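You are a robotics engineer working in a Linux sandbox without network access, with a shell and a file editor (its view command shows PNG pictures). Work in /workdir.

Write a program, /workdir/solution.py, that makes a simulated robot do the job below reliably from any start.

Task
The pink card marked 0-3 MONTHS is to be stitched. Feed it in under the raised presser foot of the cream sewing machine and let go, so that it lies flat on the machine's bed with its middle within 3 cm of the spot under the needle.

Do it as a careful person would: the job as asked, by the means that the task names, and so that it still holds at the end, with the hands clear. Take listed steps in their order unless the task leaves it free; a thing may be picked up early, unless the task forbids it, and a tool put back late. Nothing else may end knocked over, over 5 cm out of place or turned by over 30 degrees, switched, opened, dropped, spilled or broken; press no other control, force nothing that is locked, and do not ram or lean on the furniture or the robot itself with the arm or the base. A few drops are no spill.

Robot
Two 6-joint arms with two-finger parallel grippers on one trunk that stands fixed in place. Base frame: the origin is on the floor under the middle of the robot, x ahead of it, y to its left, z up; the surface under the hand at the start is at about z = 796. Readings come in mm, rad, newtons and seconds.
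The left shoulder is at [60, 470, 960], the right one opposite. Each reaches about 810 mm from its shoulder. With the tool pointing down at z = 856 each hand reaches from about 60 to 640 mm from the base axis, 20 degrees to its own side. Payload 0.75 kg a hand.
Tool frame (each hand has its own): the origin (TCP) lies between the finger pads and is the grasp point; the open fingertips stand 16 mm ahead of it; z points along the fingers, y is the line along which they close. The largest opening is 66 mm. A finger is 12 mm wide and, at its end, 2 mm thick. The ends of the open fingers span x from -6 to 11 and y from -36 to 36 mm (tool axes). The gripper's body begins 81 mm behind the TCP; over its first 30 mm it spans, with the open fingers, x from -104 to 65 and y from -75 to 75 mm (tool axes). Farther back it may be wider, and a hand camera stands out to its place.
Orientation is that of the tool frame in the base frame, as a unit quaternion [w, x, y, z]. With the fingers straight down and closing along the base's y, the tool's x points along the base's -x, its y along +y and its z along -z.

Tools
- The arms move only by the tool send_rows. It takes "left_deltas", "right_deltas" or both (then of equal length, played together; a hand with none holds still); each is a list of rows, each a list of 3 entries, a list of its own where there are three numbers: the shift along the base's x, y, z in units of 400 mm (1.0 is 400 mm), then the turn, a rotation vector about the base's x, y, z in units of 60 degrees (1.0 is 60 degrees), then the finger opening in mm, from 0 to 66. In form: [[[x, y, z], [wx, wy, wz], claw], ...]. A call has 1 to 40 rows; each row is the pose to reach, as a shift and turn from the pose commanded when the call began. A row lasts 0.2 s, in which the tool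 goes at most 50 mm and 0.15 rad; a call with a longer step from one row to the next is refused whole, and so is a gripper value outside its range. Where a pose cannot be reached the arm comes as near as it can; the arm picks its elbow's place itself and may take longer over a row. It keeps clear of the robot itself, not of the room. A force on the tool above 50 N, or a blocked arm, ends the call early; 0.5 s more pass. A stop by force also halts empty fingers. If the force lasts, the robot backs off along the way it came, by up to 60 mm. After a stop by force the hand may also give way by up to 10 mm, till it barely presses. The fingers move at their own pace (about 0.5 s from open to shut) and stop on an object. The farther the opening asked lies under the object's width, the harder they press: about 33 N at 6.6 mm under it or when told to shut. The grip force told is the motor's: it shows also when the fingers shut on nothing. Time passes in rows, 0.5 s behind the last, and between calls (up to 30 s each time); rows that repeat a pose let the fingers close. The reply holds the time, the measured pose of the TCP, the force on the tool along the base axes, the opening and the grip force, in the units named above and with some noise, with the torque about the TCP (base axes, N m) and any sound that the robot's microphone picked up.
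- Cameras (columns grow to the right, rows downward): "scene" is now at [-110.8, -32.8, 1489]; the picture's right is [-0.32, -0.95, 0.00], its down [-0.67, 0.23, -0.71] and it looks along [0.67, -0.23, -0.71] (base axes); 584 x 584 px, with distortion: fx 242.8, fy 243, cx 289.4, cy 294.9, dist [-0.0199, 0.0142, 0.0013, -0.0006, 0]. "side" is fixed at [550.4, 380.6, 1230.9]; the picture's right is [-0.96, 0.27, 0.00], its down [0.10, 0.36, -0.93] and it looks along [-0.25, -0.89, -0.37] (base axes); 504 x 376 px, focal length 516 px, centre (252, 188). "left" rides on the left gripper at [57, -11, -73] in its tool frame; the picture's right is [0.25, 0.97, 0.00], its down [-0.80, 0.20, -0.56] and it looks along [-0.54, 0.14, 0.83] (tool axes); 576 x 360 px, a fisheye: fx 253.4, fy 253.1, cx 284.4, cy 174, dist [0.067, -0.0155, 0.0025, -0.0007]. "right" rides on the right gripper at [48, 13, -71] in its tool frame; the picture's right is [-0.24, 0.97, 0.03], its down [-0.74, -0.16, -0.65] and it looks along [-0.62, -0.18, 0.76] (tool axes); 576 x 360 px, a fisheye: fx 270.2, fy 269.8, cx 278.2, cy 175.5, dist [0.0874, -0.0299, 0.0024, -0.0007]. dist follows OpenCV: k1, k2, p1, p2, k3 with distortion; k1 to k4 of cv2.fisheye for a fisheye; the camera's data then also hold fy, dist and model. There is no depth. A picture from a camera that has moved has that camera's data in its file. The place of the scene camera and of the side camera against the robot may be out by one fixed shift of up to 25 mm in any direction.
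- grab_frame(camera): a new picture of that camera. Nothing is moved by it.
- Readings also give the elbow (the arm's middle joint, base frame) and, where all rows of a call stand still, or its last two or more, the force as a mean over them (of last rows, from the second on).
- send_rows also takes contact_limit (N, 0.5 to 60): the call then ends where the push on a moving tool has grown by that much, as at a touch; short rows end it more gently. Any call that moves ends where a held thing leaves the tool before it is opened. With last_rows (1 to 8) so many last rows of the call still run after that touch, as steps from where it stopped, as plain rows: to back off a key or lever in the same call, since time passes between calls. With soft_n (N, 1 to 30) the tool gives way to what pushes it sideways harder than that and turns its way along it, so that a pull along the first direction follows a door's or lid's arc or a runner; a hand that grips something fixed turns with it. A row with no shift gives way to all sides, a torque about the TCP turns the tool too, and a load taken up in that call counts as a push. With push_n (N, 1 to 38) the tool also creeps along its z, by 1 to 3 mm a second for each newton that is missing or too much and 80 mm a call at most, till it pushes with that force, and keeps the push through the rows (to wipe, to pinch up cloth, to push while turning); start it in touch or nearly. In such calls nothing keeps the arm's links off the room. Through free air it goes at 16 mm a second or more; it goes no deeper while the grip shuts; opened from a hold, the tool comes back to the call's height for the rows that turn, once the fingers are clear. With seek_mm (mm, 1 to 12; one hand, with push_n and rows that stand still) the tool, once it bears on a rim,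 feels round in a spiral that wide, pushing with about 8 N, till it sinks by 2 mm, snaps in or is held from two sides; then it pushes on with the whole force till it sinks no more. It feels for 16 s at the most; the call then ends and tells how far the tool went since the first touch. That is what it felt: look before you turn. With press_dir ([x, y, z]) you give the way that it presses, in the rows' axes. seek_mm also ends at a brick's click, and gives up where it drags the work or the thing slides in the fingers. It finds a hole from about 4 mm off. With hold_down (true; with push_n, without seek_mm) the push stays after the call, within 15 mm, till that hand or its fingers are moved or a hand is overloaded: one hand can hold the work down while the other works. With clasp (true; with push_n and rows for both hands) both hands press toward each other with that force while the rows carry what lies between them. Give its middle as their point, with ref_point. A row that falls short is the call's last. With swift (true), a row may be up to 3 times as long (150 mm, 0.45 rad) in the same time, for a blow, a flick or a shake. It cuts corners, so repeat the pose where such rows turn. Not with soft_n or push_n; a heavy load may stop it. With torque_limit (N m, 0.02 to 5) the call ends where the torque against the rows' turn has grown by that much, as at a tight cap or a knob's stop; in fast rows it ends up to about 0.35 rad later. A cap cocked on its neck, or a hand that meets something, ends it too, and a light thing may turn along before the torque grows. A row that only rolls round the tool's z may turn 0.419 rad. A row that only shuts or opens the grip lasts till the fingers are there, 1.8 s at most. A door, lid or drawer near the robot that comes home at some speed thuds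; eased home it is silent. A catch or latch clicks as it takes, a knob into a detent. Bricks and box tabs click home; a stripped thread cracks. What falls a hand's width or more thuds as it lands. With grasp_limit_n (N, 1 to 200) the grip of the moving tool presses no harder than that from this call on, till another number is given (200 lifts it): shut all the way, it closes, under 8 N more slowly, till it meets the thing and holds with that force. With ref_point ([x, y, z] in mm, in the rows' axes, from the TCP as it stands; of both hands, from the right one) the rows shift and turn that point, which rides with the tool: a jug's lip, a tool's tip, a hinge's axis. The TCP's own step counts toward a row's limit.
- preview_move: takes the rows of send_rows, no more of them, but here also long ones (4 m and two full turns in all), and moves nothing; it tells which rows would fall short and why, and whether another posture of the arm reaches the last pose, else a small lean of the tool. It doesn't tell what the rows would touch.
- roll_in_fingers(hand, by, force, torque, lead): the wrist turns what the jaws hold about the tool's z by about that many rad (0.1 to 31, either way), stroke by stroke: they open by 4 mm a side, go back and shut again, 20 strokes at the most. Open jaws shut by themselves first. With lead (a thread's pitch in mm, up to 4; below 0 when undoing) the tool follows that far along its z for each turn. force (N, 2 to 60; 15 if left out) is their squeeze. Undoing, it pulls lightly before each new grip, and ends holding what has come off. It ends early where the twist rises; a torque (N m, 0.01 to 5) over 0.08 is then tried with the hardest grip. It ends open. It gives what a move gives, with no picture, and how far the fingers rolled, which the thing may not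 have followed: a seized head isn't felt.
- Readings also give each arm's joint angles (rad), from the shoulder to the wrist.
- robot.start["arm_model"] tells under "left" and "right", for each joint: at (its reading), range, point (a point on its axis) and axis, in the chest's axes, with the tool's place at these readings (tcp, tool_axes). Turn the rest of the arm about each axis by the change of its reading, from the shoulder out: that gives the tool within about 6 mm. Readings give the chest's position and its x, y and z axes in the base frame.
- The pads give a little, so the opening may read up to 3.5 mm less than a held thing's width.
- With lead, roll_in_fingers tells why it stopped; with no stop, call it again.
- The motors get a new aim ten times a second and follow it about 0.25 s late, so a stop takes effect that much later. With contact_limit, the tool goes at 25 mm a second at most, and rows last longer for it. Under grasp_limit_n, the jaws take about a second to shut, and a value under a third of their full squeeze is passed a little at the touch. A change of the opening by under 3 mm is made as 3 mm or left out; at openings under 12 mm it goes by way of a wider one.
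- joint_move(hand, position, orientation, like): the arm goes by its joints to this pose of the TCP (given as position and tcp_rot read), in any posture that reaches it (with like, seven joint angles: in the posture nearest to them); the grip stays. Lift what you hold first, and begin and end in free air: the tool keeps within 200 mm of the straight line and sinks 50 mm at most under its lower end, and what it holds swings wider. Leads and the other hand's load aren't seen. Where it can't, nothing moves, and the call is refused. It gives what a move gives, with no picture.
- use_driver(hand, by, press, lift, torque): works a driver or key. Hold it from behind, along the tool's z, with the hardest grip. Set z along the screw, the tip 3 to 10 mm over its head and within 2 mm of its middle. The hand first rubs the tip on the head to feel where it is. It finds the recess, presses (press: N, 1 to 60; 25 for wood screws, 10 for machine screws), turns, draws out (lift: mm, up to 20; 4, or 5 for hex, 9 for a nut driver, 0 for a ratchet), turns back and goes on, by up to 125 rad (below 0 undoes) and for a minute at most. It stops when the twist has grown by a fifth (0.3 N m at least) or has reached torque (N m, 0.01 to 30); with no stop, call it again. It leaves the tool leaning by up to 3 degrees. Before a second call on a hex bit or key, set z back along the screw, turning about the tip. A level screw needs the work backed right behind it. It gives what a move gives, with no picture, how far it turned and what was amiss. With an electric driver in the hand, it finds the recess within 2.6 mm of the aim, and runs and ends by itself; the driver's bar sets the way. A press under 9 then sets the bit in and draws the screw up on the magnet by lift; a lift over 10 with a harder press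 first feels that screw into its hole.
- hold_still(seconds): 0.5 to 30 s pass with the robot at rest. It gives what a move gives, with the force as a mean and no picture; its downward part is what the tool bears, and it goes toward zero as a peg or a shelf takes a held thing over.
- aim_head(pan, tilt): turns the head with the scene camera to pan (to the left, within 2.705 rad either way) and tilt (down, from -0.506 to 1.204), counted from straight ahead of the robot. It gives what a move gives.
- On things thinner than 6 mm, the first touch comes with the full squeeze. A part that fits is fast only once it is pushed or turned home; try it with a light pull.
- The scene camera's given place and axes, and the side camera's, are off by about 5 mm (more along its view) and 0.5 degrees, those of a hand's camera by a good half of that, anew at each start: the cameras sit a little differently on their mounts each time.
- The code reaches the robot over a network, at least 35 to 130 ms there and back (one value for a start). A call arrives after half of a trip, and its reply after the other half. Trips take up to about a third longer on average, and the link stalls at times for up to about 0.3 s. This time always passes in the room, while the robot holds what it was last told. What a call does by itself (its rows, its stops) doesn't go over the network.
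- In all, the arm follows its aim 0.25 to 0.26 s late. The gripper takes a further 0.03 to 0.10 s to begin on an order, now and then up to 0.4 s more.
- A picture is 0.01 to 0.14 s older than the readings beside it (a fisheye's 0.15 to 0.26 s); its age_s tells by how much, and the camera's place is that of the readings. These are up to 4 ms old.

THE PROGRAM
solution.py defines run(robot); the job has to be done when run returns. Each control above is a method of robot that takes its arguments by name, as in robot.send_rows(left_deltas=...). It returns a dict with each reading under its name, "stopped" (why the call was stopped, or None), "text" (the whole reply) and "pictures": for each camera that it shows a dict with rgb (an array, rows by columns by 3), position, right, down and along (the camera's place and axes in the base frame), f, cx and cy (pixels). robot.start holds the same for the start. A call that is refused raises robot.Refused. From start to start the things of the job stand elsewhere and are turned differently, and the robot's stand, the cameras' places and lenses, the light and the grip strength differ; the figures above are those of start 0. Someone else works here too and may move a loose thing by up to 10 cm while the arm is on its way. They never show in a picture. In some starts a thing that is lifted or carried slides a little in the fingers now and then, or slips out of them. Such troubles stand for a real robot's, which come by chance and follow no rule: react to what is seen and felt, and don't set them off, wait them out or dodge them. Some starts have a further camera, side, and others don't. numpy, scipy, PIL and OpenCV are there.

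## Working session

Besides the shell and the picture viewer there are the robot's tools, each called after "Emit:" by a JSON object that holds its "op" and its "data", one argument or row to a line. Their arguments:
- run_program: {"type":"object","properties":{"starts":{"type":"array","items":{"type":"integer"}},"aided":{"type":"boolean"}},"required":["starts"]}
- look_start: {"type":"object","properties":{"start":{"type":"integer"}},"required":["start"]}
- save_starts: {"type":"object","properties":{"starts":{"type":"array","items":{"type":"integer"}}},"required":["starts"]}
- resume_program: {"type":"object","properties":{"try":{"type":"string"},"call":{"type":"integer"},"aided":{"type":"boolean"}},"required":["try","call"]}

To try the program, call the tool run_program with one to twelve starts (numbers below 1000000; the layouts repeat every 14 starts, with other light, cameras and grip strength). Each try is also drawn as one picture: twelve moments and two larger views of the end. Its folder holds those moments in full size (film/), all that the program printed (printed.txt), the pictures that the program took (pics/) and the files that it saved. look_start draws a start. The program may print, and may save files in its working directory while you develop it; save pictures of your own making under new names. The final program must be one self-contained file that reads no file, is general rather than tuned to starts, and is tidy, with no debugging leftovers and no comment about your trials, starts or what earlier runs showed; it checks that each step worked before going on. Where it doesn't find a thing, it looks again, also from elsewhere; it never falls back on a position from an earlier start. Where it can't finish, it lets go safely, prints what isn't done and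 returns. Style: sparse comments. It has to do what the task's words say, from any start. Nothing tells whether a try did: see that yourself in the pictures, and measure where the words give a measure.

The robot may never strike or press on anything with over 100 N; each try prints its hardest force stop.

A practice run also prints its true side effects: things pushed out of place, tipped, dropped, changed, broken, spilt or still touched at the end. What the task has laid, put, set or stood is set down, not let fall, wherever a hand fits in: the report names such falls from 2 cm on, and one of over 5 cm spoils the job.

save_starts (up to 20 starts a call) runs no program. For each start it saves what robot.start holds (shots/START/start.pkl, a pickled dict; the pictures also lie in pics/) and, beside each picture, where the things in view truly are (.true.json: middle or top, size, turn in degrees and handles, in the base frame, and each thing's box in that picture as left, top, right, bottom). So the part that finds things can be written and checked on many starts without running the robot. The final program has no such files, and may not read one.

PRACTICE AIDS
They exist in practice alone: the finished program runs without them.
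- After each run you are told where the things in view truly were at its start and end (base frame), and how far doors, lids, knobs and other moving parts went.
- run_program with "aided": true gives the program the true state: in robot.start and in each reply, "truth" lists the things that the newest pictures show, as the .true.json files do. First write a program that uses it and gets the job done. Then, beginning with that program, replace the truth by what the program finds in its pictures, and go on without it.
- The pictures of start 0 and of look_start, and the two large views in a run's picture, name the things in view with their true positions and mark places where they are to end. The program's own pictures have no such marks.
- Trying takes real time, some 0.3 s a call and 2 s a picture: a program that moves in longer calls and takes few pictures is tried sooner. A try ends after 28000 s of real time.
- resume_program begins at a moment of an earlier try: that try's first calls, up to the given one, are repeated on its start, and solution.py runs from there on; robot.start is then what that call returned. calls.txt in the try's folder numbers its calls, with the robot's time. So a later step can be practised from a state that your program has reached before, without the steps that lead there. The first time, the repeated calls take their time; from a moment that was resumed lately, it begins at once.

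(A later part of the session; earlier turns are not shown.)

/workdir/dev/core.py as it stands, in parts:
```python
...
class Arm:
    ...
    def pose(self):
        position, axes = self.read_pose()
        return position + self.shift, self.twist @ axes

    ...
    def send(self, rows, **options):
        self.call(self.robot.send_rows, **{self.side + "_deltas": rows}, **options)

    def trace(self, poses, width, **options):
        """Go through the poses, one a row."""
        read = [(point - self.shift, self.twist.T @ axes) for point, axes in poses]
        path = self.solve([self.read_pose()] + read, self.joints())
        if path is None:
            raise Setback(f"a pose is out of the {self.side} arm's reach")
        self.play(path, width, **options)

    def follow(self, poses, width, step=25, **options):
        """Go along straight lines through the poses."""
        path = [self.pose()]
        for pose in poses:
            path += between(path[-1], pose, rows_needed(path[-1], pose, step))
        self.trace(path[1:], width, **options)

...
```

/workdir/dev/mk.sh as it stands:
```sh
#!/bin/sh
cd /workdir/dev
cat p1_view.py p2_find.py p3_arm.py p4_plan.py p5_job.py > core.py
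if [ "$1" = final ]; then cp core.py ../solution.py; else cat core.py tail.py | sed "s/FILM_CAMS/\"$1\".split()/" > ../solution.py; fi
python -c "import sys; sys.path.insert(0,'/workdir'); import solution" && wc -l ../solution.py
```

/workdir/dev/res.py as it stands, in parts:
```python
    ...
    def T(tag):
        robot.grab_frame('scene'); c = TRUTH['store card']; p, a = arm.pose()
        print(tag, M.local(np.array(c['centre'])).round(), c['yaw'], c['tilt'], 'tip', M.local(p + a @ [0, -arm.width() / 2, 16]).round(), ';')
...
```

```bash
cd /workdir/dev; python slides.py '030*'; python feeds.py '030*'; cat slides.py | head -60
```

```text
117 l face [-38  73   0] goal [-34   3  -1] plan [-34   3  -1] got [0 0 0] in 51 h -1.4
117 l edge [-66  58   0] goal [-1 -2  1] plan [ 0 -2  1] got [0 0 0] in 18 h -4.3
200 l face [-47  58   0] goal [-80   0   2] plan [-80   0   2] got [0 0 0] in 97 h 4.8 the card did not follow the finger.
200 l edge [-49  58   0] goal [ 1 -2 45] plan [14 -9 46] got [0 0 0] in 61 h 5.3 the card did not follow the finger.
200 r edge [75 58  0] goal [ -6 -17  12] plan [ 13  -7 -24] got [0 0 0] in 68 h -0.1 the card did not follow the finger.
200 l edge [-53  58   0] goal [-10  -6   0] plan [-9 -8  1] got [0 0 0] in 27 h 5.7
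201 l face [-38  73   0] goal [-73   0   0] plan [-73   0   0] got [0 0 0] in 90 h -5.5
201 l edge [-42  58   0] goal [-3  2 -2] plan [-2  3 -2] got [0 0 0] in 20 h -6.3
202 r face [15 73  0] goal [-10  -2   4] plan [-10  -2   4] got [0 0 0] in 27 h -1.4
203 r face [41 50  0] goal [-2 -1  0] plan [-2 -1  0] got [0 0 0] in 19 h -1.9
203 r face [ 2 45 90] goal [27 -3  0] plan [18 -2  0] got [0 0 0] in 228 h -0.8 the card did not follow the finger.
203 r edge [ 2 36 90] goal [ 20 -15   6] plan [ 0 -3  6] got [0 0 0] in 236 h -0.4
203 r face [ 2 45 90] goal [ 1 -4 -2] plan [-14   8  -2] got [0 0 0] in 254 h -0.6 the card did not follow the finger.
204 r face [56 73  0] goal [-12  -4  -2] plan [-12  -4  -2] got [0 0 0] in 29 h 2.6
204 r edge [59 58  0] goal [-3  1  0] plan [-2  1  0] got [0 0 0] in 20 h -0.5
205 r face [ 0 73  0] goal [-3 -8  2] plan [-3 -8  2] got [0 0 0] in 20 h 2.7
205 r face [-74  45  90] goal [35  0  0] plan [35  0  0] got [0 0 0] in 194 h 1.5 the card did not follow the finger.
205 r face [16 45 90] goal [26 -1  0] plan [-7 -1  0] got [0 0 0] in 203 h 7.6 the card did not follow the finger.
205 r face [-74  45  90] goal [23 -1  0] plan [22 -1  0] got [0 0 0] in 206 h 2.9 the card did not follow the finger.
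205 r face [16 45 90] goal [13 -1  0] plan [-8  0  0] got [0 0 0] in 216 h 4.8 the card did not follow the finger.
206 r face [28 73  0] goal [-55  12  12] plan [-55  12  12] got [0 0 0] in 71 h 1.7
206 r edge [80 58  0] goal [-1  3 -4] plan [ 0  5 -6] got [0 0 0] in 18 h -1.0
207 r face [33 66  0] goal [-23 -19  47] plan [-23 -19  47] got [0 0 0] in 40 h -0.6
207 r face [-19  73   0] goal [-14 -20  21] plan [-11  -9  21] got [0 0 0] in 31 h -0.7
207 r face [-32  73   0] goal [-3 -1  2] plan [-1 -1  2] got [0 0 0] in 20 h -1.7
207 r face [-69  38  90] goal [21  4  1] plan [21  4  1] got [0 0 0] in 231 h 2.3 the card did not follow the finger.
207 r edge [ 6 36 90] goal [ 4 -8  5] plan [-5  1  4] got [0 0 0] in 249 h 1.3
208 r face [58 73  0] goal [-5 -2  2] plan [-5 -2  2] got [0 0 0] in 21 h 3.5
208 r face [ 3 38 90] goal [ 25 -13  -1] plan [17 -9 -1] got [0 0 0] in 203 h 4.0 the card did not follow the finger.
208 r face [ 3 38 90] goal [ 22 -13   0] plan [ 0 -1  0] got [0 0 0] in 206 h 3.7
208 r face [ 3 38 90] goal [ 21 -14   0] plan [ 1 -2  0] got [0 0 0] in 207 h 4.9 the card did not follow the finger.
208 r face [ 3 38 90] goal [ 15 -12  -1] plan [-4 -1 -1] got [0 0 0] in 212 h 4.6 the card did not follow the finger.
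208 r face [ 3 38 90] goal [ 13 -10   0] plan [ 3 -3  0] got [0 0 0] in 215 h 3.6
209 r face [43 58  0] goal [-14   1   8] plan [-14   1   8] got [0 0 0] in 31 h 0.7
210 r face [68 66  0] goal [-8  2 -1] plan [-8  2 -1] got [0 0 0] in 25 h -2.9
030_start117 p15 [ 40. -11. -31.] [ 44. -11. -33.] [ 34. -10. -32.] 2.1T 2.1T plate 0.67 dz 1 feed [16. 28.] off [ 7. -6.  5.]
030_start200 p20 [ 20. -35. -72.] [ 20. -36. -76.] [ 17. -36. -77.] 2.0T 2.0T plate 0.65 dz 4 feed [15. 22.] off [-4. -3.  4.]
030_start201 p15 [ 41.  -3. -18.] [ 36.  -1. -18.] [ 31.   0. -18.] 2.2T 2.2T plate 0.67 dz 2 feed [16. 28.] off [ 4. -3.  1.]
030_start202 p10 [ 40. -19. -44.] [ 34. -16. -44.] [ 36. -17. -46.] 2.3T 2.3T plate 0.62 dz 2 feed [11. 22.] off [-7. -4.  5.]
030_start203 p10 [ 43.   4. -10.] [35.  8. -9.] [34.  4. -8.] 2.5T 2.5T plate 0.75 dz 3 feed [-8. 22.] off [-28.  -2.  -4.]
030_start204 p33 [ 22. -28. -67.] [ 26. -32. -74.] [ 26. -28. -74.] 1.8T 1.8T plate 0.70 dz 4 feed [11. 22.] off [-4. -5.  4.]
030_start205 p20 [ 22. -28. -71.] [ 22. -31. -72.] [ 14. -24. -72.] 2.0T 2.0T plate 0.65 dz 1 feed [20. 22.] off [-31.   6.   8.]
030_start206 p26 [ 38. -22. -38.] [ 35. -19. -36.] [ 34. -21. -37.] 2.1T 2.1T plate 0.62 dz -2 feed [-1. 22.] off [ 1. -8.  8.]
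030_start207 p10 [ 26. -29. -80.] [ 25. -23. -79.] [ 21. -24. -81.] 2.2T 2.2T plate 0.75 dz -2 feed [26. 22.] off [-19.  -1.   9.]
030_start208 p20 [ 22. -29. -72.] [ 20. -27. -72.] [ 16. -27. -77.] 2.0T 2.0T plate 0.67 dz 6 feed [13. 22.] off [-20.  12.   6.]
030_start209 p15 [ 43.   4. -18.] [ 39.   8. -17.] [ 33.  10. -18.] 1.9T 1.9T plate 0.55 dz -1 feed [-9. 28.] off [ 5. -0. -4.]
030_start210 p26 [ 24. -32. -69.] [ 23. -31. -74.] [ 26. -34. -72.] 1.8T 1.8T plate 0.67 dz -1 feed [-53.  28.] off [-8. -1.  1.]
import sys,re,glob,numpy as np
from mont import loadlog
np.set_printoptions(precision=0, suppress=True, linewidth=200)
num=lambda s:np.array(re.findall(r'-?\d+\.?\d*',s),float)
I=lambda v:np.round(v).astype(int)
w=lambda a:(a+90)%180-90
for f in sorted(f for a in sys.argv[1:] for f in glob.glob(f'/workdir/runs/{a}/trace.txt')):
    txt=open(f).read(); T=txt.split('> slide')
    if len(T)<2: continue
    B=num([l for l in txt.split('\n') if 'find_bench' in l and 'P(' in l][-1].split('P(')[1]); a=np.radians(B[3]); R=np.array([[np.cos(a),-np.sin(a)],[np.sin(a),np.cos(a)]])
    for prev,t in zip(T,T[1:]):
        t=t.split('> step')[0];L=t.split('\n')
        try:
            pl=next(l for l in L if 'plan_slide' in l); ax=num(pl.split('press=')[1])[3:6]; end=num(pl.split('end=')[1]); goal=num(L[0])
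            seen=[num(l.split('P(')[1]) for l in L if 'see_card' in l and 'P(' in l]
            d=lambda p:I(np.r_[(p[:2]-seen[0][:2])@R,w(p[3]-seen[0][3])])
            h=num(next(l for l in L if 'pressed' in l).split('xy')[0])[-1]
            print(f.split('/')[3][9:],pl.split('arm=')[1][0],'face' if 'on_face=True' in pl else 'edge',I(ax),'goal',d(goal),'plan',d(end),'got',d(seen[-1]),'in %.0f'%((seen[-1][:2]-B[:2])@R)[0],'h %.1f'%h,*[l[9:] for l in L if 'Setb' in l])
        except Exception as e: print(f.split('/')[3][9:],'-',[l for l in L if 'Setb' in l])
```

```bash
cd /workdir/dev; cat tail.py; grep -n "slide\|see_card\|pressed\|Setb\|truth" ../runs/030_start205/trace.txt | tail -60 | cut -c1-260
```

```text
# ================= dev tail
import pickle, time, functools, traceback
np.set_printoptions(precision=1, suppress=True, linewidth=200)
LOG = []
TRUTH = {}
class Spy:
    def __init__(s, r):
        s.r = r; s.start = r.start; s.Refused = r.Refused; s.last = r.start; s.n = 0; s.note(r.start)
    def note(s, rep):
        for t in rep.get('truth') or []:
            if isinstance(t, dict): TRUTH[t['name']] = t
        if 'right_position' in rep: s.last = rep
        return rep
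    def send_rows(s, **k):
        h = 'right' if 'right_deltas' in k else 'left'; rows = k[h + '_deltas']; p0 = np.array(s.last[h + '_position'])
        rep = s.note(s.r.send_rows(**k)); s.n += 1
        s.rows = len(rows); s.zs = getattr(s, 'zs', []) + [rep[h + '_position'][2]]
        return rep
    def joint_move(s, **k):
        s.n += 1; print('   #%d joint_move' % s.n, np.round(k['like'], 2).tolist()); return s.note(s.r.joint_move(**k))
    def aim_head(s, **k):
        s.n += 1; return s.note(s.r.aim_head(**k))
    def hold_still(s, **k):
        s.n += 1; return s.note(s.r.hold_still(**k))
    def grab_frame(s, camera):
        rep = s.note(s.r.grab_frame(camera=camera)); s.n += 1
        c = TRUTH.get('store card')
        print('   #%d pic %s [%d]' % (s.n, camera, len(LOG)), c and (c['centre'], c['yaw'], c['tilt']))
        j = JOB[0]
        fl = lambda p: p and (p.origin, p.yaw)
        LOG.append(dict(cam=camera, pic=rep['pictures'][camera], state={k: v for k, v in s.last.items() if k != 'pictures'}, T=dict(TRUTH), eye_shift=j.eye_shift, scale=j.room.scale, bench=fl(j.room.bench), machine=fl(j.room.machine), card=fl(j.card), by=traceback.extract_stack()[-3].name, err=[(a.shift, a.twist) for a in j.arms]))
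        return rep
def show(v):
    if isinstance(v, Place): return 'P(%s %.1f)' % (v.origin, v.yaw)
    if isinstance(v, Outline): return 'O(%s sc%.2f %s)' % (v.x, v.score, v.sides)
    if isinstance(v, Arm): return v.side
    if isinstance(v, np.ndarray) and v.shape == (3, 3): return 'R%s' % Rotation.from_matrix(v @ LEVEL_TOOL.T).as_euler('ZYX', degrees=True)
    if isinstance(v, (tuple, list)): return '(' + ' '.join(show(x) for x in v) + ')'
    if isinstance(v, dict): return '{' + ' '.join('%s=%s' % (k, show(x[0] if k in ('scoop', 'shed') else x)) for k, x in v.items() if k not in 'look before opened fed back touch high low widths'.split()) + '}'
    if isinstance(v, float): return '%.3f' % v
    return str(v)
def spy(owner, name, before=False, label=None):
    f = owner[name] if isinstance(owner, dict) else getattr(owner, name)
    @functools.wraps(f)
    def g(*a, **k):
        if before: print('>', name, show(a[1:])[:60])
        t = time.process_time(); r = f(*a, **k)
        if not before: print(' ', label or name, '%.1fs' % (time.process_time() - t), show(r))
        return r
    owner.__setitem__(name, g) if isinstance(owner, dict) else setattr(owner, name, g)
for n in 'find_leaning reconcile find_held find_bench find_machine find_posts plan_look plan_slide plan_take'.split():
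    if n in globals(): spy(globals(), n)
spy(Job, 'see_card'); spy(Job, 'gauge_at_machine')
for n in ('look', 'slide', 'take', 'lay_flat'): spy(Planner, n, label='plan_' + n)
_pf = Planner.feed
def pf(s, held, near=None, after=None):
    r = _pf(s, held, near, after)
    if near is not None: print('  refeed', show(r))
    return r
Planner.feed = pf
_hc = Job.holds_card
def hc(s, arm):
    print('  holds', arm.width(), pink_at_fingers(s.view(arm.side), arm.read_pose())); return _hc(s, arm)
Job.holds_card = hc
FITS = []
_fe = Arm.fit_error
def fe(s, *a, **k):
    FITS.append(_fe(s, *a, **k)); return FITS[-1]
Arm.fit_error = fe
def wrap_gauge(name):
    f = getattr(Job, name)
    def g(s, *a, **k):
        FITS.clear()
        try: return f(s, *a, **k)
        finally: print(' ', name, len(FITS), FITS and show(max(FITS, key=lambda f: f.score)))
    setattr(Job, name, g)
wrap_gauge('gauge_on_card'); wrap_gauge('gauge_on_plate')
_play = Arm.play
FILM = FILM_CAMS
def play(s, path, width, **k):
    p0 = s.read_pose()[0]; goal = s.chain(path[-1:])[2][0]
    try: _play(s, path, width, **k)
    finally:
        r = s.readings; h = s.side; names = [f.name for f in traceback.extract_stack()]
        print('   #%d t%.1f %s %s n%d' % (s.robot.n, r['t'], h[0], [n for n in names if hasattr(Arm, n)][0], s.robot.rows), goal - p0, 'miss', s.read_pose()[0] - goal, 'at', s.read_pose()[0], 'w', r[h + '_width'], 'F', np.array(r[h + '_force']).round(), r['stopped'] or '', *[l for l in r['text'].split('\n') if 'sound' in l or 'hear' in l or 'reach' in l])
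        if 'take_and_feed' in names and 'travel' not in names:
            for c in FILM:
                if c in s.robot.start['pictures']: s.robot.grab_frame(c)
Arm.play = play
for n in 'step slide take_and_feed first_look'.split():
    if hasattr(Job, n): spy(Job, n, True)
_pd = Arm.press_down
def pd(s, pose, *a, **k):
    s.robot.zs = []
    try: _pd(s, pose, *a, **k)
    finally: print('  pressed #%d' % s.robot.n, (np.array(s.robot.zs[-14:]) + s.shift[2] - pose[0][2]), 'xy', (s.pose()[0] - pose[0])[:2])
Arm.press_down = pd
JOB = []
_init = Job.__init__
def _i(s, r): JOB[:] = [s]; _init(s, r)
Job.__init__ = _i
_run = run
def run(robot):
    import sys, io, contextlib
    buf = io.StringIO()
    try:
        with contextlib.redirect_stdout(buf): _run(Spy(robot))
    finally:
        open('trace.txt', 'w').write(buf.getvalue())
        print(' '.join(l.split()[1] if l[0] == '>' else l for l in buf.getvalue().split('\n') if l and l[0] != ' ' and not l.startswith('> step')))
        for l in LOG: l['pic'] = dict(l['pic'], rgb=cv2.imencode('.png', np.asarray(l['pic']['rgb'], np.uint8))[1])
        pickle.dump(LOG, open('log.pkl', 'wb'))
5:Setback: the left arm did not get to its posture.
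23:> slide (P([ 409.5 -312.7  825.4] -0.1))
24:  plan_slide 0.3s {arm=right joints=[ 0.5  0.4  1.6 -0.3  0.8  0.6] press=([ 619.9 -286.5  845.1] R[ 0.4 73.  -0. ]) width=0 stroke=[-178.1  -39.4    0. ] end=P([ 409.5 -312.7  825.4] -0.1) on_face=True}
33:  pressed #24 [46.2 21.  10.6  8.6  6.3  4.6  2.8  2.7  2.7  2.7] xy [ 0.2 -1.3]
40:  see_card 1.6s (1.000 P([ 412.2 -304.3  825.4] -1.6))
45:  see_card 1.7s (1.000 P([ 412.2 -304.3  825.4] -1.5))
57:  pressed #46 [34.4 19.  10.8  9.6  8.1  4.5  2.9  0.7 -1.4 -1.4 -1.5 -1.6] xy [-0.5  2.6]
94:  see_card 1.8s (1.000 P([ 583.3 -449.7  892.3] -43.8))
96:> slide (P([ 620.8 -449.7  891.1] -43.8))
97:  plan_slide 0.8s {arm=right joints=[ 0.6  0.8  0.9  2.4 -1.7  0.3] press=([ 555.3 -377.1  881.5] R[-74.5  45.   90. ]) width=66 stroke=[37.4  0.  -0. ] end=P([ 620.8 -449.7  892.3] -43.8) on_face=True}
108:  pressed #91 [41.5 19.3 13.6 10.5  8.9  6.9  4.9  2.9  1.7  1.7  1.5] xy [ 0.9 -2.6]
117:  see_card 1.5s (1.000 P([ 586.3 -449.4  892.3] -44.3))
119:Setback: the card did not follow the finger.
122:  see_card 1.5s (1.000 P([ 586.2 -449.5  892.3] -44.4))
124:> slide (P([ 620.8 -449.7  891.1] -44.4))
125:  plan_slide 1.7s {arm=right joints=[-0.1 -0.1  2.2  0.8  0.3  0.6] press=([ 535.6 -454.6  881.5] R[15.5 45.  90. ]) width=66 stroke=[ 8.6 -0.  -0. ] end=P([ 588.  -449.5  892.3] -44.4) on_face=True}
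134:  pressed #111 [41.6 20.  10.5  8.7  7.6  7.6  7.6] xy [ 1.3 -0.1]
141:  see_card 1.7s (1.000 P([ 594.6 -449.   892.3] -44.5))
143:Setback: the card did not follow the finger.
146:  see_card 1.6s (1.000 P([ 594.8 -449.   892.3] -44.3))
148:> slide (P([ 620.8 -449.7  891.1] -44.3))
149:  plan_slide 0.9s {arm=right joints=[ 0.6  0.8  0.9  2.4 -1.7  0.3] press=([ 559.2 -377.1  881.5] R[-74.5  45.   90. ]) width=66 stroke=[26.  -0.6 -0. ] end=P([ 619.8 -449.7  892.3] -44.3) on_face=True}
162:  pressed #135 [42.4 16.2 21.2 21.4 10.8  8.5  6.5  4.3  2.9  2.8  2.9] xy [ 0.3 -0.5]
171:  see_card 1.8s (1.000 P([ 598.1 -448.9  892.3] -44.8))
173:Setback: the card did not follow the finger.
176:  see_card 1.6s (0.950 P([ 597.9 -448.8  892.3] -45.2))
178:> slide (P([ 620.8 -449.7  891.1] -45.2))
179:  plan_slide 1.5s {arm=right joints=[-0.1 -0.1  2.2  0.8  0.4  0.5] press=([ 534.3 -466.5  881.5] R[15.5 45.  90. ]) width=66 stroke=[ 9.2 -0.4 -0. ] end=P([ 599.7 -448.8  892.3] -45.2) on_face=True}
188:  pressed #156 [41.6 19.2 10.3  8.4  7.8  6.6  4.9  4.8] xy [3.5 1.9]
195:  see_card 1.5s (1.000 P([ 607.9 -448.5  892.3] -45.1))
197:Setback: the card did not follow the finger.
200:  see_card 1.5s (1.000 P([ 607.8 -448.3  892.3] -44.9))
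```

```bash
cd /workdir/dev; head -12 ../runs/030_start205/trace.txt | cut -c1-260; echo; sed -n 46,125p ../runs/030_start205/trace.txt | cut -c1-300
```

```text
> step ()
   #1 t1.8 r travel n6 [-29.9  -0.   52.2] miss [-1.5 -1.3  1. ] at [ 291.4 -466.4 1227.9] w 66.0 F [5. 3. 3.] 
   #2 t4.3 r travel n9 [ -61.  -162.4   -1. ] miss [-0.4  1.4  5.9] at [ 230.  -627.4 1232.8] w 66.0 F [ -4.   6. -13.] 
   #3 t5.5 l travel n28 [-129.1  265.1  177.9] miss [ 118.5 -249.8 -105.8] at [ 280.1   10.6 1121.1] w 66.0 F [ 1. -2. -5.]  left hand out of reach, approached as far as the arm can: row 3 (row 3: the arm is stretched; short by 12.0 mm and 0.017 rad)
Setback: the left arm did not get to its posture.
> step ()
   #4 t9.1 l travel n15 [-119.9  249.   105.8] miss [-3.   2.7  4.5] at [ 157.2  262.3 1231.4] w 66.0 F [ 2. -8. 12.] 
   #5 t13.3 l travel n18 [ 73.2 366.5  -4.5] miss [ 4.8 -0.7  0.8] at [ 235.2  628.1 1227.7] w 66.0 F [-2. -5. -5.] 
   #7 pic scene [0] ([581.0, -269.0, 835.0], -180.0, 0)
  find_bench 1.0s P([ 402.3 -288.   821.7] -0.2)
  find_machine 0.1s P([ 633.7 -475.5  888.5] 0.1)
  find_posts 0.0s (P([ 727.9 -220.1  821.7] -0.2))

  find_machine 0.1s P([ 620.7 -457.7  891.1] 0.2)
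  find_posts 0.0s (P([ 714.9 -205.5  824.2] -0.2))
  plan_take 14.9s {card=P([ 412.2 -304.3  825.4] -1.5) yaw=69.800 held=P([ 21.8 -27.7   0. ] -71.3) scoop=([ 377.4 -318.7  846.9] R[69.8 20.  90. ]) joints=[-0.4  0.1  2.4  1.4  1.3 -1. ] feed={card=P([ 624.2 -451.8  891.1] -50.8) yaw=20 tip=[ 594.1 -433.5  891.1] shed=([ 580.3 -438.6  914.3] R[20.5
> take_and_feed ({card=P([ 412.2 -304.3  825.4] -1.5) yaw=69.800 held=P([ 21
   #32 t86.1 r travel n28 [ 278.9  137.3 -254.5] miss [-0.1 -1.8 -2. ] at [ 508.5 -490.7  971.1] w 66.0 F [ 1. -3.  5.] 
   #33 pic right [8] ([407.0, -301.0, 835.0], 179.0, 0)
  gauge_on_plate 2 O([ -1.6 -26.1 -12.5  -1.4   0.6  -4.4] sc0.65 [0.6 0.9 0.9 0.2])
   #34 t87.8 r set_fingers n1 [-0. -0. -0.] miss [-0.3  0.7 -1.1] at [ 508.2 -490.   970. ] w 0.0 F [-0.  0.  5.] 
   #35 t89.1 r press_down n4 [ 33.1  36.7 -24.6] miss [-0.7 -2.1  1.7] at [ 540.6 -455.4  947.1] w 0.0 F [-12.   2.   2.] 
   #36 t90.3 r press_down n3 [ 26.2  11.6 -14.4] miss [ 1.8  0.7 -1. ] at [ 568.6 -443.1  931.7] w 0.0 F [-13.   0.   4.] 
   #37 t91.5 r press_down n3 [-1.8 -0.7 -7. ] miss [ 0.5  2.3 -1.2] at [ 567.3 -441.5  923.5] w 0.0 F [3. 1. 8.] 
  pressed #46 [34.4 19.  10.8  9.6  8.1  4.5  2.9  0.7 -1.4 -1.4 -1.5 -1.6] xy [-0.5  2.6]
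   #47 t99.7 r back_out n3 [ 0.  0. 32.] miss [-0.1  0.1 -6.5] at [ 566.2 -441.1  936.6] w 0.0 F [  0.  -0. -10.] 
   #48 t101.3 r back_out n5 [-50.9 -19.   25.4] miss [-0.1 -3.  -0.7] at [ 515.2 -463.1  961.3] w 0.0 F [13. -2. -7.] 
  gauge_at_machine 0.5s ([ -1.5 -26.6 -11.3] R[ 67.2 -88.6 -71.4])
   #49 t103.9 r travel n10 [-147.1   79.5  -37.3] miss [-1.6  1.   4.6] at [ 366.5 -382.6  928.6] w 65.7 F [4. 2. 5.] 
   #50 pic right [9] ([407.0, -301.0, 835.0], 179.0, 0)
  gauge_on_card 13 O([ 10.4 -23.2 -10.   -0.8  -2.2  -4.5] sc1.00 [1. 1. 1. 1.])
   #51 pic scene [10] ([407.0, -301.0, 835.0], 179.0, 0)
   #52 t105.5 r follow n3 [-16.8  40.2 -49.8] miss [ 1.3 -2.8 -1.8] at [ 351.  -345.2  877. ] w 65.7 F [ 3. -2.  6.] 
   #53 t106.7 r reach n3 [  1.5  10.3 -17.2] miss [1.  2.4 0.8] at [ 353.5 -332.5  860.6] w 65.7 F [-9. -1.  7.] 
   #54 t107.5 r reach n1 [-1.  -2.4 -0.8] miss [ 0.8  0.3 -0.6] at [ 353.3 -334.6  859.2] w 65.7 F [-6.  3.  7.] 
   #55 pic scene [11] ([407.0, -301.0, 835.0], 179.0, 0)
   #56 t109.2 r reach n5 [13.7 39.1 -2.4] miss [-0.8  0.7 -0.1] at [ 366.2 -294.8  856.7] w 65.7 F [-8. -2.  6.] 
   #57 pic scene [12] ([407.0, -301.0, 835.0], 179.0, 0)
   #58 t112.6 r trace n14 [-0.3 -3.8 12.1] miss [-0.1  0.3 -0.9] at [ 365.8 -298.3  867.9] w 2.0 F [  6.  -1. -11.] 
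   #59 t114.6 r follow n7 [35.1 -0.4 70.1] miss [ 0.6 -0.7 -0.1] at [ 401.5 -299.4  937.9] w 2.0 F [ -1.   2. -10.] 
   #60 pic right [13] ([447.0, -294.0, 931.0], 177.0, 12)
  holds 2.0 True
   #61 pic scene [14] ([447.0, -294.0, 931.0], 177.0, 12)
  find_held 0.1s P([ 22.5 -30.8   0. ] -72.4)
   #62 t117.7 r reach n11 [  85.9 -147.9    1.4] miss [-1.8 -1.4 -0.4] at [ 485.6 -448.7  938.9] w 2.0 F [ 2. -2.  6.] 
   #63 pic right [15] ([521.0, -488.0, 928.0], 127.0, 10)
  holds 2.0 True
   #64 pic scene [16] ([521.0, -488.0, 928.0], 127.0, 10)
  find_held 0.2s P([ 13.8 -24.5   0. ] -72.2)
  refeed (9.930 {card=P([ 614.7 -444.5  891.1] -51.7) yaw=20 tip=[ 593.1 -426.4  891.1] shed=([ 579.3 -431.5  914.3] R[20.5 22.  90. ]) joints=[-0.3  0.1  2.4  2.2  0.9 -1.1]})
   #65 t119.1 r reach n2 [ 1.5  8.8 -7.2] miss [1.9 0.8 2. ] at [ 489.  -439.1  933.7] w 2.0 F [-10.   0.   4.] 
   #66 t120.1 r reach n2 [-1.9 -0.8 -2. ] miss [-0.8  0.1 -2.7] at [ 486.3 -439.8  929. ] w 2.0 F [4. 0. 1.] 
   #67 t121.0 r reach n2 [ 0.8 -0.1  2.7] miss [ 0.1 -0.2 -2. ] at [ 487.2 -440.1  929.7] w 2.0 F [-7.  5.  2.] 
   #68 t123.6 r reach n10 [92.9 34.9 -8. ] miss [-0.4 -1.7  2.1] at [ 579.7 -406.9  923.8] w 2.0 F [-13.  -1.   4.] 
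   #69 t124.6 r set_fingers n1 [ 0. -0.  0.] miss [1.5 0.2 2.2] at [ 581.2 -406.7  926. ] w 7.6 F [-11.  -0.   7.] 
   #70 t127.2 r trace n9 [-0.4  1.7 -0.4] miss [-0.4  1.4 -2.5] at [ 580.4 -403.6  923.1] w 22.4 F [  1.  -1. -10.] 
   #71 t132.2 r trace n22 [-84.4 -33.  -10.3] miss [-0.9 -0.9  2.6] at [ 495.1 -437.5  915.4] w 55.4 F [14.  1. -6.] 
> step ()
   #72 t133.3 r back_out n3 [ 0.  0. 40.] miss [0.7 0.  0. ] at [ 495.8 -437.5  955.4] w 55.4 F [ 2.  0. -8.] 
   #73 t137.4 r travel n17 [-265.4 -191.3  271.5] miss [-4.4  1.8 -0.4] at [ 226.  -627.  1226.5] w 66.0 F [ 2. -2. -7.] 
   #74 pic scene [17] ([578.0, -445.0, 902.0], 137.0, 0)
  see_card 1.8s (1.000 P([ 583.3 -449.7  892.3] -43.8))
  find_posts 0.0s (P([ 715.  -205.6  824.2] -0.2))
> slide (P([ 620.8 -449.7  891.1] -43.8))
  plan_slide 0.8s {arm=right joints=[ 0.6  0.8  0.9  2.4 -1.7  0.3] press=([ 555.3 -377.1  881.5] R[-74.5  45.   90. ]) width=66 stroke=[37.4  0.  -0. ] end=P([ 620.8 -449.7  892.3] -43.8) on_face=True}
   #75 t144.9 r travel n19 [328.1 186.6 209.5] miss [ 4.2 -2.2  0.3] at [ 558.3 -442.6 1436.3] w 66.0 F [-13.   2.  -8.] 
   #76 joint_move [0.13, 0.03, 0.0, 1.23, 1.36, -0.18, 0.1]
   #77 t150.0 r travel n17 [ -38.9  121.3 -448.5] miss [ 1.9  2.5 -4.5] at [ 563.1 -313.6  959.7] w 66.0 F [-16. -11.  -2.] 
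   #78 pic right [18] ([578.0, -445.0, 902.0], 137.0, 0)
  gauge_on_card 9 O([-11.9  -7.3 -12.4   2.    4.6  -3. ] sc0.78 [0.7 1.  1.  0.4])
   #79 pic scene [19] ([578.0, -445.0, 902.0], 137.0, 0)
   #80 t151.3 r set_fingers n1 [ 0. -0. -0.] miss [-0.1  0.   0. ] at [ 563.  -313.6  959.7] w 66.0 F [-16. -12.  -2.] 
   #81 t152.6 r press_down n3 [ -1.4 -35.8 -24.6] miss [ 0.  -1.6  0.3] at [ 561.6 -351.   935.4] w 66.0 F [20. 12. -2.] 
   #82 t153.9 r press_down n4 [  5.6 -18.9 -21.5] miss [-1.2  1.  -0.7] at [ 566.  -368.9  913.2] w 66.0 F [2. 3. 5.] 
   #83 t154.9 r press_down n2 [ 1.2 -1.  -7.3] miss [-0.1 -1.3  1.6] at [ 567.1 -371.2  907.5] w 66.0 F [3. 2. 6.] 
  pressed #91 [41.5 19.3 13.6 10.5  8.9  6.9  4.9  2.9  1.7  1.7  1.5] xy [ 0.9 -2.6]
   #92 pic scene [20] ([578.0, -445.0, 902.0], 137.0, 0)
   #93 t164.0 r follow n11 [37.4  0.   0. ] miss [-0.9  0.7  1.4] at [ 604.6 -371.8  896.8] w 66.0 F [-20. -10.   4.] 
   #94 t165.2 r back_out n3 [ 0. -0. 32.] miss [ 1.3  1.4 -4.5] at [ 605.9 -370.4  924.3] w 66.0 F [-0. -1. -9.] 
   #95 t166.8 r back_out n5 [-11.3  40.9  42.4] miss [-0.9 -2.4 -3.3] at [ 593.7 -331.9  963.4] w 66.0 F [-22. -13.  -3.] 
   #96 t170.7 r travel n16 [  23.7 -100.3  437.6] miss [1.2 0.1 3.6] at [ 618.6 -432.1 1404.6] w 66.0 F [17.  4.  4.] 
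   #97 joint_move [-0.02, -0.09, 0.0, 1.28, 1.07, 0.23, 0.07]
   #98 t176.4 r travel n19 [-346.3 -190.5 -183.1] miss [-0.2  2.9  2.3] at [ 230.2 -625.9 1229.2] w 66.0 F [ 4. -1. -6.] 
   #99 pic scene [21] ([581.0, -445.0, 902.0], 137.0, 0)
  see_card 1.5s (1.000 P([ 586.3 -449.4  892.3] -44.3))
  find_posts 0.0s (P([ 715.  -205.6  824.2] -0.2))
Setback: the card did not follow the finger.
> step ()
   #100 pic scene [22] ([581.0, -445.0, 902.0], 137.0, 0)
  see_card 1.5s (1.000 P([ 586.2 -449.5  892.3] -44.4))
  find_posts 0.0s (P([ 714.9 -205.5  824.2] -0.2))
> slide (P([ 620.8 -449.7  891.1] -44.4))
  plan_slide 1.7s {arm=right joints=[-0.1 -0.1  2.2  0.8  0.3  0.6] press=([ 535.6 -454.6  881.5] R[15.5 45.  90. ]) width=66 stroke=[ 8.6 -0.  -0. ] end=P([ 588.  -449.5  892.3] -44.4) on_face=True}
```

```bash
cd /workdir/dev; cat feeds.py; ls ../runs/030_start205 ../runs/030_start205/film; cat mont.py
```

```text
import sys,re,glob,numpy as np
np.set_printoptions(precision=0, suppress=True, linewidth=200)
num=lambda s:np.array(re.findall(r'-?\d+\.?\d*',s),float)
for f in sorted(f for a in sys.argv[1:] for f in glob.glob(f'/workdir/runs/{a}/trace.txt')):
    txt=open(f).read(); parts=txt.split('> take')
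    for prev,t in zip(parts,parts[1:]):
        L=t.split('> slide')[0].split('\n'); name=f.split('/')[3]
        try:
            pl=[l for l in prev.split('\n') if 'plan_take' in l][-1]
            held=num(pl.split('held=')[1])[[0,1,3]]; pitch=num(pl.split('scoop=')[1])[4]
            gp=num(next(l for l in L if 'gauge_on_plate' in l).split('O(')[1]); gm=num(next(l for l in L if 'gauge_at_machine' in l).split('(')[1])
            fh=[num(l.split('P(')[1])[[0,1,3]] if 'P(' in l else None for l in L if 'find_held' in l]
            ho=[l.split()[1]+l.split()[2][0] for l in L if ' holds ' in l]
            rf=next(l for l in L if 'refeed' in l); card=num(rf.split('card=')[1])[:4]; ti=num(rf.split('shed=')[1])[3:5]
            k=L.index(rf); see=num(next(l for l in L[k:] if 'see_card' in l).split('P(')[1])
            d=see[:2]-card[:2]; a=np.radians(ti[0])
            print(name,'p%d'%pitch,held,*fh,*ho,'plate %.2f dz %.0f'%(gp[6],gm[2]-gp[2]),'feed',ti,'off',np.array([d@[np.cos(a),np.sin(a)],d@[-np.sin(a),np.cos(a)],(see[3]-card[3]+90)%180-90]))
        except Exception as e: print(name,'-',[l for l in L if 'Setb' in l],[l for l in L if ' holds ' in l])
../runs/030_start205:
calls.txt
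film
film.png
log.pkl
pics
printed.txt
solution.py
trace.txt

../runs/030_start205/film:
00_0s.png
01_21s.png
02_45s.png
03_63s.png
04_104s.png
05_115s.png
06_137s.png
07_161s.png
08_186s.png
09_228s.png
10_251s.png
11_269s.png
import sys,pickle,numpy as np,cv2,glob
def loadlog(run):
    L=pickle.load(open(glob.glob(f'/workdir/runs/{run}/log.pkl')[0],'rb'))
    for l in L: l['pic']['rgb']=cv2.imdecode(l['pic']['rgb'],1)
    return L
def montage(ims,cols,w,out):
    h=max(int(i.shape[0]*w/i.shape[1]) for i in ims); rows=-(-len(ims)//cols); M=np.zeros((rows*h,cols*w,3),np.uint8)
    for k,i in enumerate(ims):
        i=cv2.resize(i,(w,int(i.shape[0]*w/i.shape[1])),interpolation=cv2.INTER_CUBIC if w>i.shape[1] else cv2.INTER_AREA); M[k//cols*h:k//cols*h+i.shape[0],k%cols*w:(k%cols+1)*w]=i
    cv2.imwrite(out,M[...,::-1])
if __name__=='__main__':
    from cam import proj
    L=loadlog(sys.argv[1]); ims=[]; cols=int(sys.argv[2])
    for a in sys.argv[3:]:
        l=L[int(a.rstrip('z'))]; im=l['pic']['rgb'].copy()
        if a.endswith('z'):
            c=l['T']['store card']['centre'] if l['T'] else l['card'][0]
            u,v=proj(l['pic'],c)[0]; r=56 if l['cam']=='scene' else 120
            im=cv2.resize(cv2.getRectSubPix(im,(2*r,int(1.5*r)),(float(u),float(v))),(480,360),interpolation=cv2.INTER_CUBIC)
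        cv2.putText(im,a,(5,20),0,.7,(255,255,0),2); ims.append(im)
    montage(ims,cols,min(1400//cols,576),'/workdir/m1.png')
```

```bash
cd /workdir/dev; cat > beds.py <<'EOF'
import sys,re,glob,numpy as np
np.set_printoptions(precision=1, suppress=True, linewidth=200)
num=lambda s:np.array(re.findall(r'-?\d+\.?\d*',s),float)
I=lambda v:np.round(v).astype(int)
w=lambda a:(a+90)%180-90
bed=sys.argv[1]=='bed'
for f in sorted(f for a in sys.argv[2:] for f in glob.glob(f'/workdir/runs/{a}/trace.txt')):
    txt=open(f).read(); T=txt.split('> slide')
    for k,t in enumerate(T[1:]):
        prev='> slide'.join(T[:k+1])
        t=t.split('> step')[0];L=t.split('\n')
        try:
            pl=next(l for l in L if 'plan_slide' in l); ax=num(pl.split('press=')[1])[3:6]
            if (abs(ax[2])>45)!=bed: continue
            st=num(pl.split('stroke=')[1])[:2]; n=np.linalg.norm(st); e=st/n; p=np.array([-e[1],e[0]])
            tr=[num(l.split('] (')[1]) for l in L if ' pic ' in l and '] (' in l]
            d=tr[-1][:2]-tr[0][:2]
            i=next(i for i,l in enumerate(L) if 'pressed' in l); h=num(L[i].split('xy')[0])[-4:]
            fo=next(l for l in L[i:] if 'follow' in l); miss=num(fo.split('miss')[1])[:3]
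            print(f.split('/')[3],L[i].split()[1],pl.split('arm=')[1][0],'face' if 'on_face=True' in pl else 'edge',I(ax[:2]),'dir %4.0f'%((np.degrees(np.arctan2(e[1],e[0]))-ax[0]+180)%360-180),'len %3.0f got %3.0f %3.0f turn %3.0f'%(n,d@e,d@p,w(tr[-1][3]-tr[0][3])),h,'miss',miss)
        except Exception as ex: pass
EOF
python beds.py bed '02*' '030*'
```

```text
023_start3 #89 r face [-1 45] dir  -10 len  24 got  23   1 turn   2 [4.4 3.4 3.4 3. ] miss [-0.2  0.6  0.4]
023_start9 #87 r face [16 45] dir   -3 len  21 got  22  -1 turn  -1 [7.7 5.8 6.  6. ] miss [-0.1 -1.4 -0.7]
027_start107 #89 r face [-58  38] dir   76 len  27 got  24  -1 turn  -2 [3.9 3.2 3.1 2.8] miss [-1.3  0.5 -0.2]
027_start108 #91 r face [ 0 38] dir   17 len  20 got  10   0 turn   0 [3.  2.6 2.4 2.2] miss [ 1.  -0.1  0.1]
027_start109 #94 r face [ 6 45] dir   22 len  24 got  25  -2 turn  -2 [3.2 2.9 2.6 2.5] miss [-0.3 -3.  -0.5]
029_start120 #248 r face [ 0 38] dir   24 len  18 got   2   0 turn   0 [5.7 4.4 4.1 3.7] miss [-0.3  0.3 -0.1]
029_start120 #272 r edge [ 0 36] dir   37 len  31 got  29  -1 turn  10 [6.4 4.4 4.  3.9] miss [-0.7 -1.5  0.1]
030_start203 #96 r face [ 2 45] dir   -6 len  21 got   3   0 turn   1 [ 0.1 -0.3 -0.6 -0.8] miss [ 0.5 -0.7 -0.2]
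030_start203 #121 r edge [ 2 36] dir   56 len  25 got  15   1 turn  -7 [ 1.1 -0.3 -0.4 -0.4] miss [ 0.2 -3.5  0.2]
030_start203 #145 r face [ 2 45] dir  -38 len  25 got  22   2 turn   2 [ 2.5  0.9 -0.3 -0.6] miss [-1.2  1.8 -0.3]
030_start205 #91 r face [-74  45] dir   74 len  37 got   3   0 turn   0 [2.9 1.7 1.7 1.5] miss [-0.9  0.7  1.4]
030_start205 #111 r face [16 45] dir  -16 len   9 got   9   0 turn  -1 [8.7 7.6 7.6 7.6] miss [-1.3  0.4 -0.4]
030_start205 #135 r face [-74  45] dir   73 len  26 got   3   0 turn   0 [4.3 2.9 2.8 2.9] miss [0.  1.4 1.1]
030_start205 #156 r face [16 45] dir  -18 len   9 got  10   0 turn  -1 [7.8 6.6 4.9 4.8] miss [-0.3  0.4 -0.2]
030_start207 #136 r face [-69  38] dir   84 len  25 got   3  -1 turn  -1 [4.  2.5 2.3 2.3] miss [ 0.1 -0.4  0. ]
030_start207 #159 r edge [ 6 36] dir   49 len  31 got  22  -5 turn  -5 [3.1 1.6 1.3 1.3] miss [-1.4 -5.4 -0.3]
030_start208 #93 r face [ 3 38] dir  -28 len  21 got   2  -0 turn   1 [6.8 5.3 4.2 4. ] miss [-1.8 -0.9 -0.2]
030_start208 #117 r face [ 3 38] dir  -30 len  16 got   3   1 turn   0 [6.  3.8 3.7 3.7] miss [-0.7  1.2  0. ]
030_start208 #143 r face [ 3 38] dir  -32 len  10 got   1   0 turn   0 [6.3 5.1 5.  4.9] miss [-1.1  2.7 -0.1]
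030_start208 #168 r face [ 3 38] dir  -32 len  14 got   4   2 turn   1 [6.2 4.9 4.7 4.6] miss [-1.6  1.9 -0.1]
030_start208 #192 r face [ 3 38] dir  -40 len  20 got   4   0 turn   0 [6.2 4.2 3.9 3.6] miss [-2.1  0.5 -0.2]
```

```bash
cd /workdir/dev; cat res.py; echo ----; cat b2.py; echo ----; grep -n "pic scene\|pressed\|> " ../runs/030_start208/trace.txt | sed -n 15,40p | cut -c1-200
```

```text
# usage: res.py RUN logindex body.py
import sys,numpy as np
from mont import loadlog
from cam import load
l=loadlog(sys.argv[1])[int(sys.argv[2])]
S0=load(0)[0]
A=lambda v:np.asarray(v).tolist()
P=lambda p:'Place(%r,%r)'%(A(p[0]),float(p[1]))
src=open('core.py').read()+open('tail.py').read().replace('FILM_CAMS','[]')
src+=f'''
def _run(robot):
    robot.start.setdefault('arm_model', {{h: dict(point=[0, p]) for h, p in {[(h,A(S0['arm_model'][h]['point'][1])) for h in ('left','right')]!r}}})
    robot.start['pictures'] = dict(scene=dict(position={A(np.add(loadlog(sys.argv[1])[0]['pic']['position'],l['eye_shift']))!r}))
    job = Job(robot); job.eye_shift = np.array({A(l['eye_shift'])!r}); job.surveyed = True
    job.room = room = Room(job.room.eye, {float(l['scale'])}, {P(l['bench'])}, {P(l['machine'])}); job.card = {P(l['card'])}
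    arm = job.arms[0]; arm.shift, arm.twist = np.array({A(l['err'][0][0])!r}), np.array({A(l['err'][0][1])!r}); M = room.machine
    def T(tag):
        robot.grab_frame('scene'); c = TRUTH['store card']; p, a = arm.pose()
        print(tag, M.local(np.array(c['centre'])).round(), c['yaw'], c['tilt'], 'tip', M.local(p + a @ [0, -arm.width() / 2, 16]).round(), ';')
'''+''.join('    '+x for x in open(sys.argv[3]))
open('../solution.py','w').write(src)
----
for _ in range(10):
    try:
        if job.step():
            print("Done", job.off_needle()); return
        job.setbacks = 0
    except Setback as e:
        print("Setback:", e); job.setbacks += 1
----
68:   #61 pic scene [12] ([321.0, -23.0, 833.0], 180.0, 0)
73:   #65 pic scene [14] ([358.0, -14.0, 928.0], 179.0, 12)
78:   #68 pic scene [16] ([437.0, -210.0, 927.0], 118.0, 14)
86:> step ()
91:   #78 pic scene [17] ([507.0, -175.0, 900.0], 122.0, 0)
94:> slide (P([ 529.7 -176.9  895.4] -58.5))
101:   #83 pic scene [19] ([507.0, -175.0, 900.0], 122.0, 0)
106:  pressed #93 [39.6 18.4 12.1 10.4  9.   6.8  5.3  4.2  4. ] xy [3.3 1. ]
107:   #94 pic scene [20] ([507.0, -175.0, 900.0], 122.0, 0)
114:   #101 pic scene [21] ([509.0, -176.0, 900.0], 123.0, 0)
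118:> step ()
119:   #102 pic scene [22] ([509.0, -176.0, 900.0], 123.0, 0)
122:> slide (P([ 529.7 -176.9  895.4] -57.4))
129:   #107 pic scene [24] ([509.0, -176.0, 900.0], 123.0, 0)
134:  pressed #117 [38.3 20.4 11.7  9.8  7.4  6.   3.8  3.7  3.7] xy [1.3 1.5]
135:   #118 pic scene [25] ([509.0, -176.0, 900.0], 123.0, 0)
142:   #125 pic scene [26] ([512.0, -176.0, 900.0], 123.0, 0)
145:> step ()
146:   #126 pic scene [27] ([512.0, -176.0, 900.0], 123.0, 0)
149:> slide (P([ 529.7 -176.9  895.4] -57.2))
156:   #131 pic scene [29] ([512.0, -176.0, 900.0], 123.0, 0)
162:  pressed #143 [40.7 17.5 18.6 14.2 12.8 11.1  8.3  6.3  5.1  5.   4.9] xy [ 1.4 -0.3]
163:   #144 pic scene [30] ([512.0, -176.0, 900.0], 123.0, 0)
170:   #151 pic scene [31] ([513.0, -176.0, 900.0], 123.0, 0)
174:> step ()
175:   #152 pic scene [32] ([513.0, -176.0, 900.0], 123.0, 0)
```

```bash
cd /workdir/dev; cat > b3.py <<'EOF'
side = M.axes[:, 1]
def go(k):
    p, a = arm.pose(); arm.follow([(p + side * 12 * (-1) ** (k + 1), a)], 66, step=4); T('z%.1f F%s' % (arm.pose()[0][2], arm.readings['right_force']))
T('0')
for k in range(4):
    go(k); arm.send([[[0, 0, -2 / 400], [0, 0, 0], 66]])
for k in range(4, 18):
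    go(k); arm.send([[[0, 0, 1.5 / 400], [0, 0, 0], 66]])
EOF
./mk.sh "" ; python res.py 030_start208 20 b3.py
```

```text
1542 ../solution.py
```

Emit:
{"op": "resume_program", "data": {
  "try": "030_start208",
  "call": 93,
  "aided": true
}}

```text
start 208: the program ran to its end; ended at 195 s after 55 calls; force stops 0; side effects: the hand isn't clear of card; picture: runs/031_start208/film.png
truly, at the start (base frame, mm): store card middle [354.0, -24.0, 833.0], turned -178.0 degrees; sewing machine bed top [538.0, -216.0, 898.0], turned -88.0 degrees; sewing machine sew button middle [503.0, -265.0, 1044.0], slid to -0.0 (shut 0.0, open 3.0); sewing machine foot lever middle [520.0, -149.0, 1023.0], turned to 0.1 degrees (shut 0.0, open 50.0); sewing machine stitch dial middle [479.0, -441.0, 985.0], turned to 0.0 degrees (shut 0.0, open 120.0); sewing machine needle bar middle [536.0, -197.0, 965.0], slid to 1.0 (shut 0.0, open 26.0); sewing machine middle [552.0, -311.0, 981.0], turned -88.0 degrees; sewing machine presser foot middle [549.0, -196.0, 941.0], slid to 0.0 (shut 0.0, open 22.0); bobbin middle [571.0, 151.0, 837.0], turned 139.0 degrees; sewing machine power switch middle [469.0, -468.0, 858.0], slid to -0.0 (shut 0.0, open 13.0); fabric shaver power switch middle [652.0, 67.0, 913.0], slid to -0.0 (shut 0.0, open 13.0); bobbin middle [626.0, 126.0, 837.0], turned -127.0 degrees; denim patch middle [406.0, 399.0, 833.0], its own corners [[465.0, 458.0, 832.0], [351.0, 455.0, 836.0], [348.0, 342.0, 832.0], [461.0, 345.0, 832.0]], 100% lying open; fabric shaver middle [675.0, 54.0, 896.0], turned -118.0 degrees; belt punch lever middle [644.0, 316.0, 1055.0], turned to -0.0 degrees (shut 0.0, open 32.0)
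truly, at the end (base frame, mm): store card middle [507.0, -171.0, 900.0], turned 121.0 degrees; sewing machine bed top [538.0, -216.0, 898.0], turned -88.0 degrees; sewing machine presser foot middle [549.0, -196.0, 941.0], slid to 0.0 (shut 0.0, open 22.0); sewing machine needle bar middle [536.0, -197.0, 965.0], slid to 1.4 (shut 0.0, open 26.0); sewing machine foot lever middle [520.0, -149.0, 1023.0], turned to 0.1 degrees (shut 0.0, open 50.0); sewing machine sew button middle [503.0, -265.0, 1044.0], slid to -0.0 (shut 0.0, open 3.0); sewing machine middle [552.0, -311.0, 981.0], turned -88.0 degrees; sewing machine stitch dial middle [479.0, -441.0, 985.0], turned to 0.0 degrees (shut 0.0, open 120.0); sewing machine power switch middle [469.0, -468.0, 858.0], slid to -0.0 (shut 0.0, open 13.0); fabric shaver power switch middle [652.0, 67.0, 913.0], slid to -0.0 (shut 0.0, open 13.0); fabric shaver middle [675.0, 54.0, 896.0], turned -118.0 degrees; bobbin middle [571.0, 151.0, 837.0], turned 139.0 degrees; sewing machine cord middle [710.0, -401.0, 847.0]; bobbin middle [626.0, 126.0, 837.0], turned -127.0 degrees; sewing machine hand wheel middle [559.0, -506.0, 1037.0], turned to 0.0 degrees (shut 0.0, open 360.0); bobbin middle [679.0, 134.0, 837.0], turned -153.0 degrees
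truly, parts that move: sewing machine sew button slides from 0 (shut) to 3 (open) mm: -0 at the start, -0 to -0 on the way, -0 at the end; sewing machine foot lever turns from 0 (shut) to 50 (open) degrees: 0.1 at the start, 0.1 to 0.1 on the way, 0.1 at the end; sewing machine stitch dial turns from 0 (shut) to 120 (open) degrees: 0 at the start, 0 to 0 on the way, 0 at the end; sewing machine needle bar slides from 0 (shut) to 26 (open) mm: 1 at the start, 1 to 1.4 on the way, 1.4 at the end; sewing machine presser foot slides from 0 (shut) to 22 (open) mm: 0 at the start, 0 to 0 on the way, 0 at the end; sewing machine power switch slides from 0 (shut) to 13 (open) mm: -0 at the start, -0 to -0 on the way, -0 at the end; fabric shaver power switch slides from 0 (shut) to 13 (open) mm: -0 at the start, -0 to -0 on the way, -0 at the end; belt punch lever turns from 0 (shut) to 32 (open) degrees: -0 at the start, -0 to -0 on the way, -0 at the end
0 [-23.  11.   5.] 122.0 0 tip [-95.  36. -46.] ; z887.2 F[8.7, 12.3, -5.6] [-23.  11.   5.] 122.0 0 tip [-92.  23. -44.] ; z885.6 F[-6.8, -12.3, 3.3] [-22.  13.   5.] 122.0 0 tip [-92.  35. -46.] ; z885.4 F[8.2, 12.6, -5.2] [-23.  10.   5.] 123.0 0 tip [-92.  24. -46.] ; z885.0 F[-6.9, -12.7, 5.9] [-20.  18.   5.] 121.0 0 tip [-89.  33. -46.] ; z884.9 F[7.8, 12.4, -3.4] [-23.  12.   5.] 122.0 0 tip [-91.  26. -47.] ; z885.2 F[-7.2, -13.8, 6.4] [-20.  18.   5.] 121.0 0 tip [-88.  33. -46.] ; z885.2 F[7.2, 12.8, -5.3] [-24.  11.   5.] 122.0 0 tip [-92.  26. -46.] ; z885.3 F[-7.0, -12.0, 5.4] [-22.  16.   5.] 120.0 0 tip [-91.  35. -46.] ; z885.5 F[6.9, 13.3, -5.9] [-22.  15.   5.] 121.0 0 tip [-92.  24. -46.] ; z885.8 F[-8.6, -12.4, 3.0] [-22.  15.   5.] 121.0 0 tip [-93.  35. -46.] ; z888.8 F[7.6, 13.1, -6.2] [-22.  15.   5.]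 121.0 0 tip [-92.  23. -43.] ; z888.8 F[-6.9, -12.4, 2.2] [-22.  15.   5.] 121.0 0 tip [-93.  36. -43.] ; z891.9 F[8.8, 12.8, -6.0] [-22.  15.   5.] 121.0 0 tip [-91.  24. -40.] ; z891.2 F[-8.0, -11.8, 1.9] [-22.  15.   5.] 121.0 0 tip [-92.  35. -40.] ; z894.4 F[8.5, 12.6, -5.8] [-22.  15.   5.] 121.0 0 tip [-92.  24. -37.] ; z895.2 F[-7.0, -12.5, 3.0] [-22.  15.   5.] 121.0 0 tip [-93.  36. -36.] ; z897.3 F[8.5, 12.3, -6.5] [-22.  15.   5.] 121.0 0 tip [-92.  24. -34.] ; z898.2 F[-8.8, -11.8, 1.2] [-22.  15.   5.] 121.0 0 tip [-92.  36. -33.] ;
```

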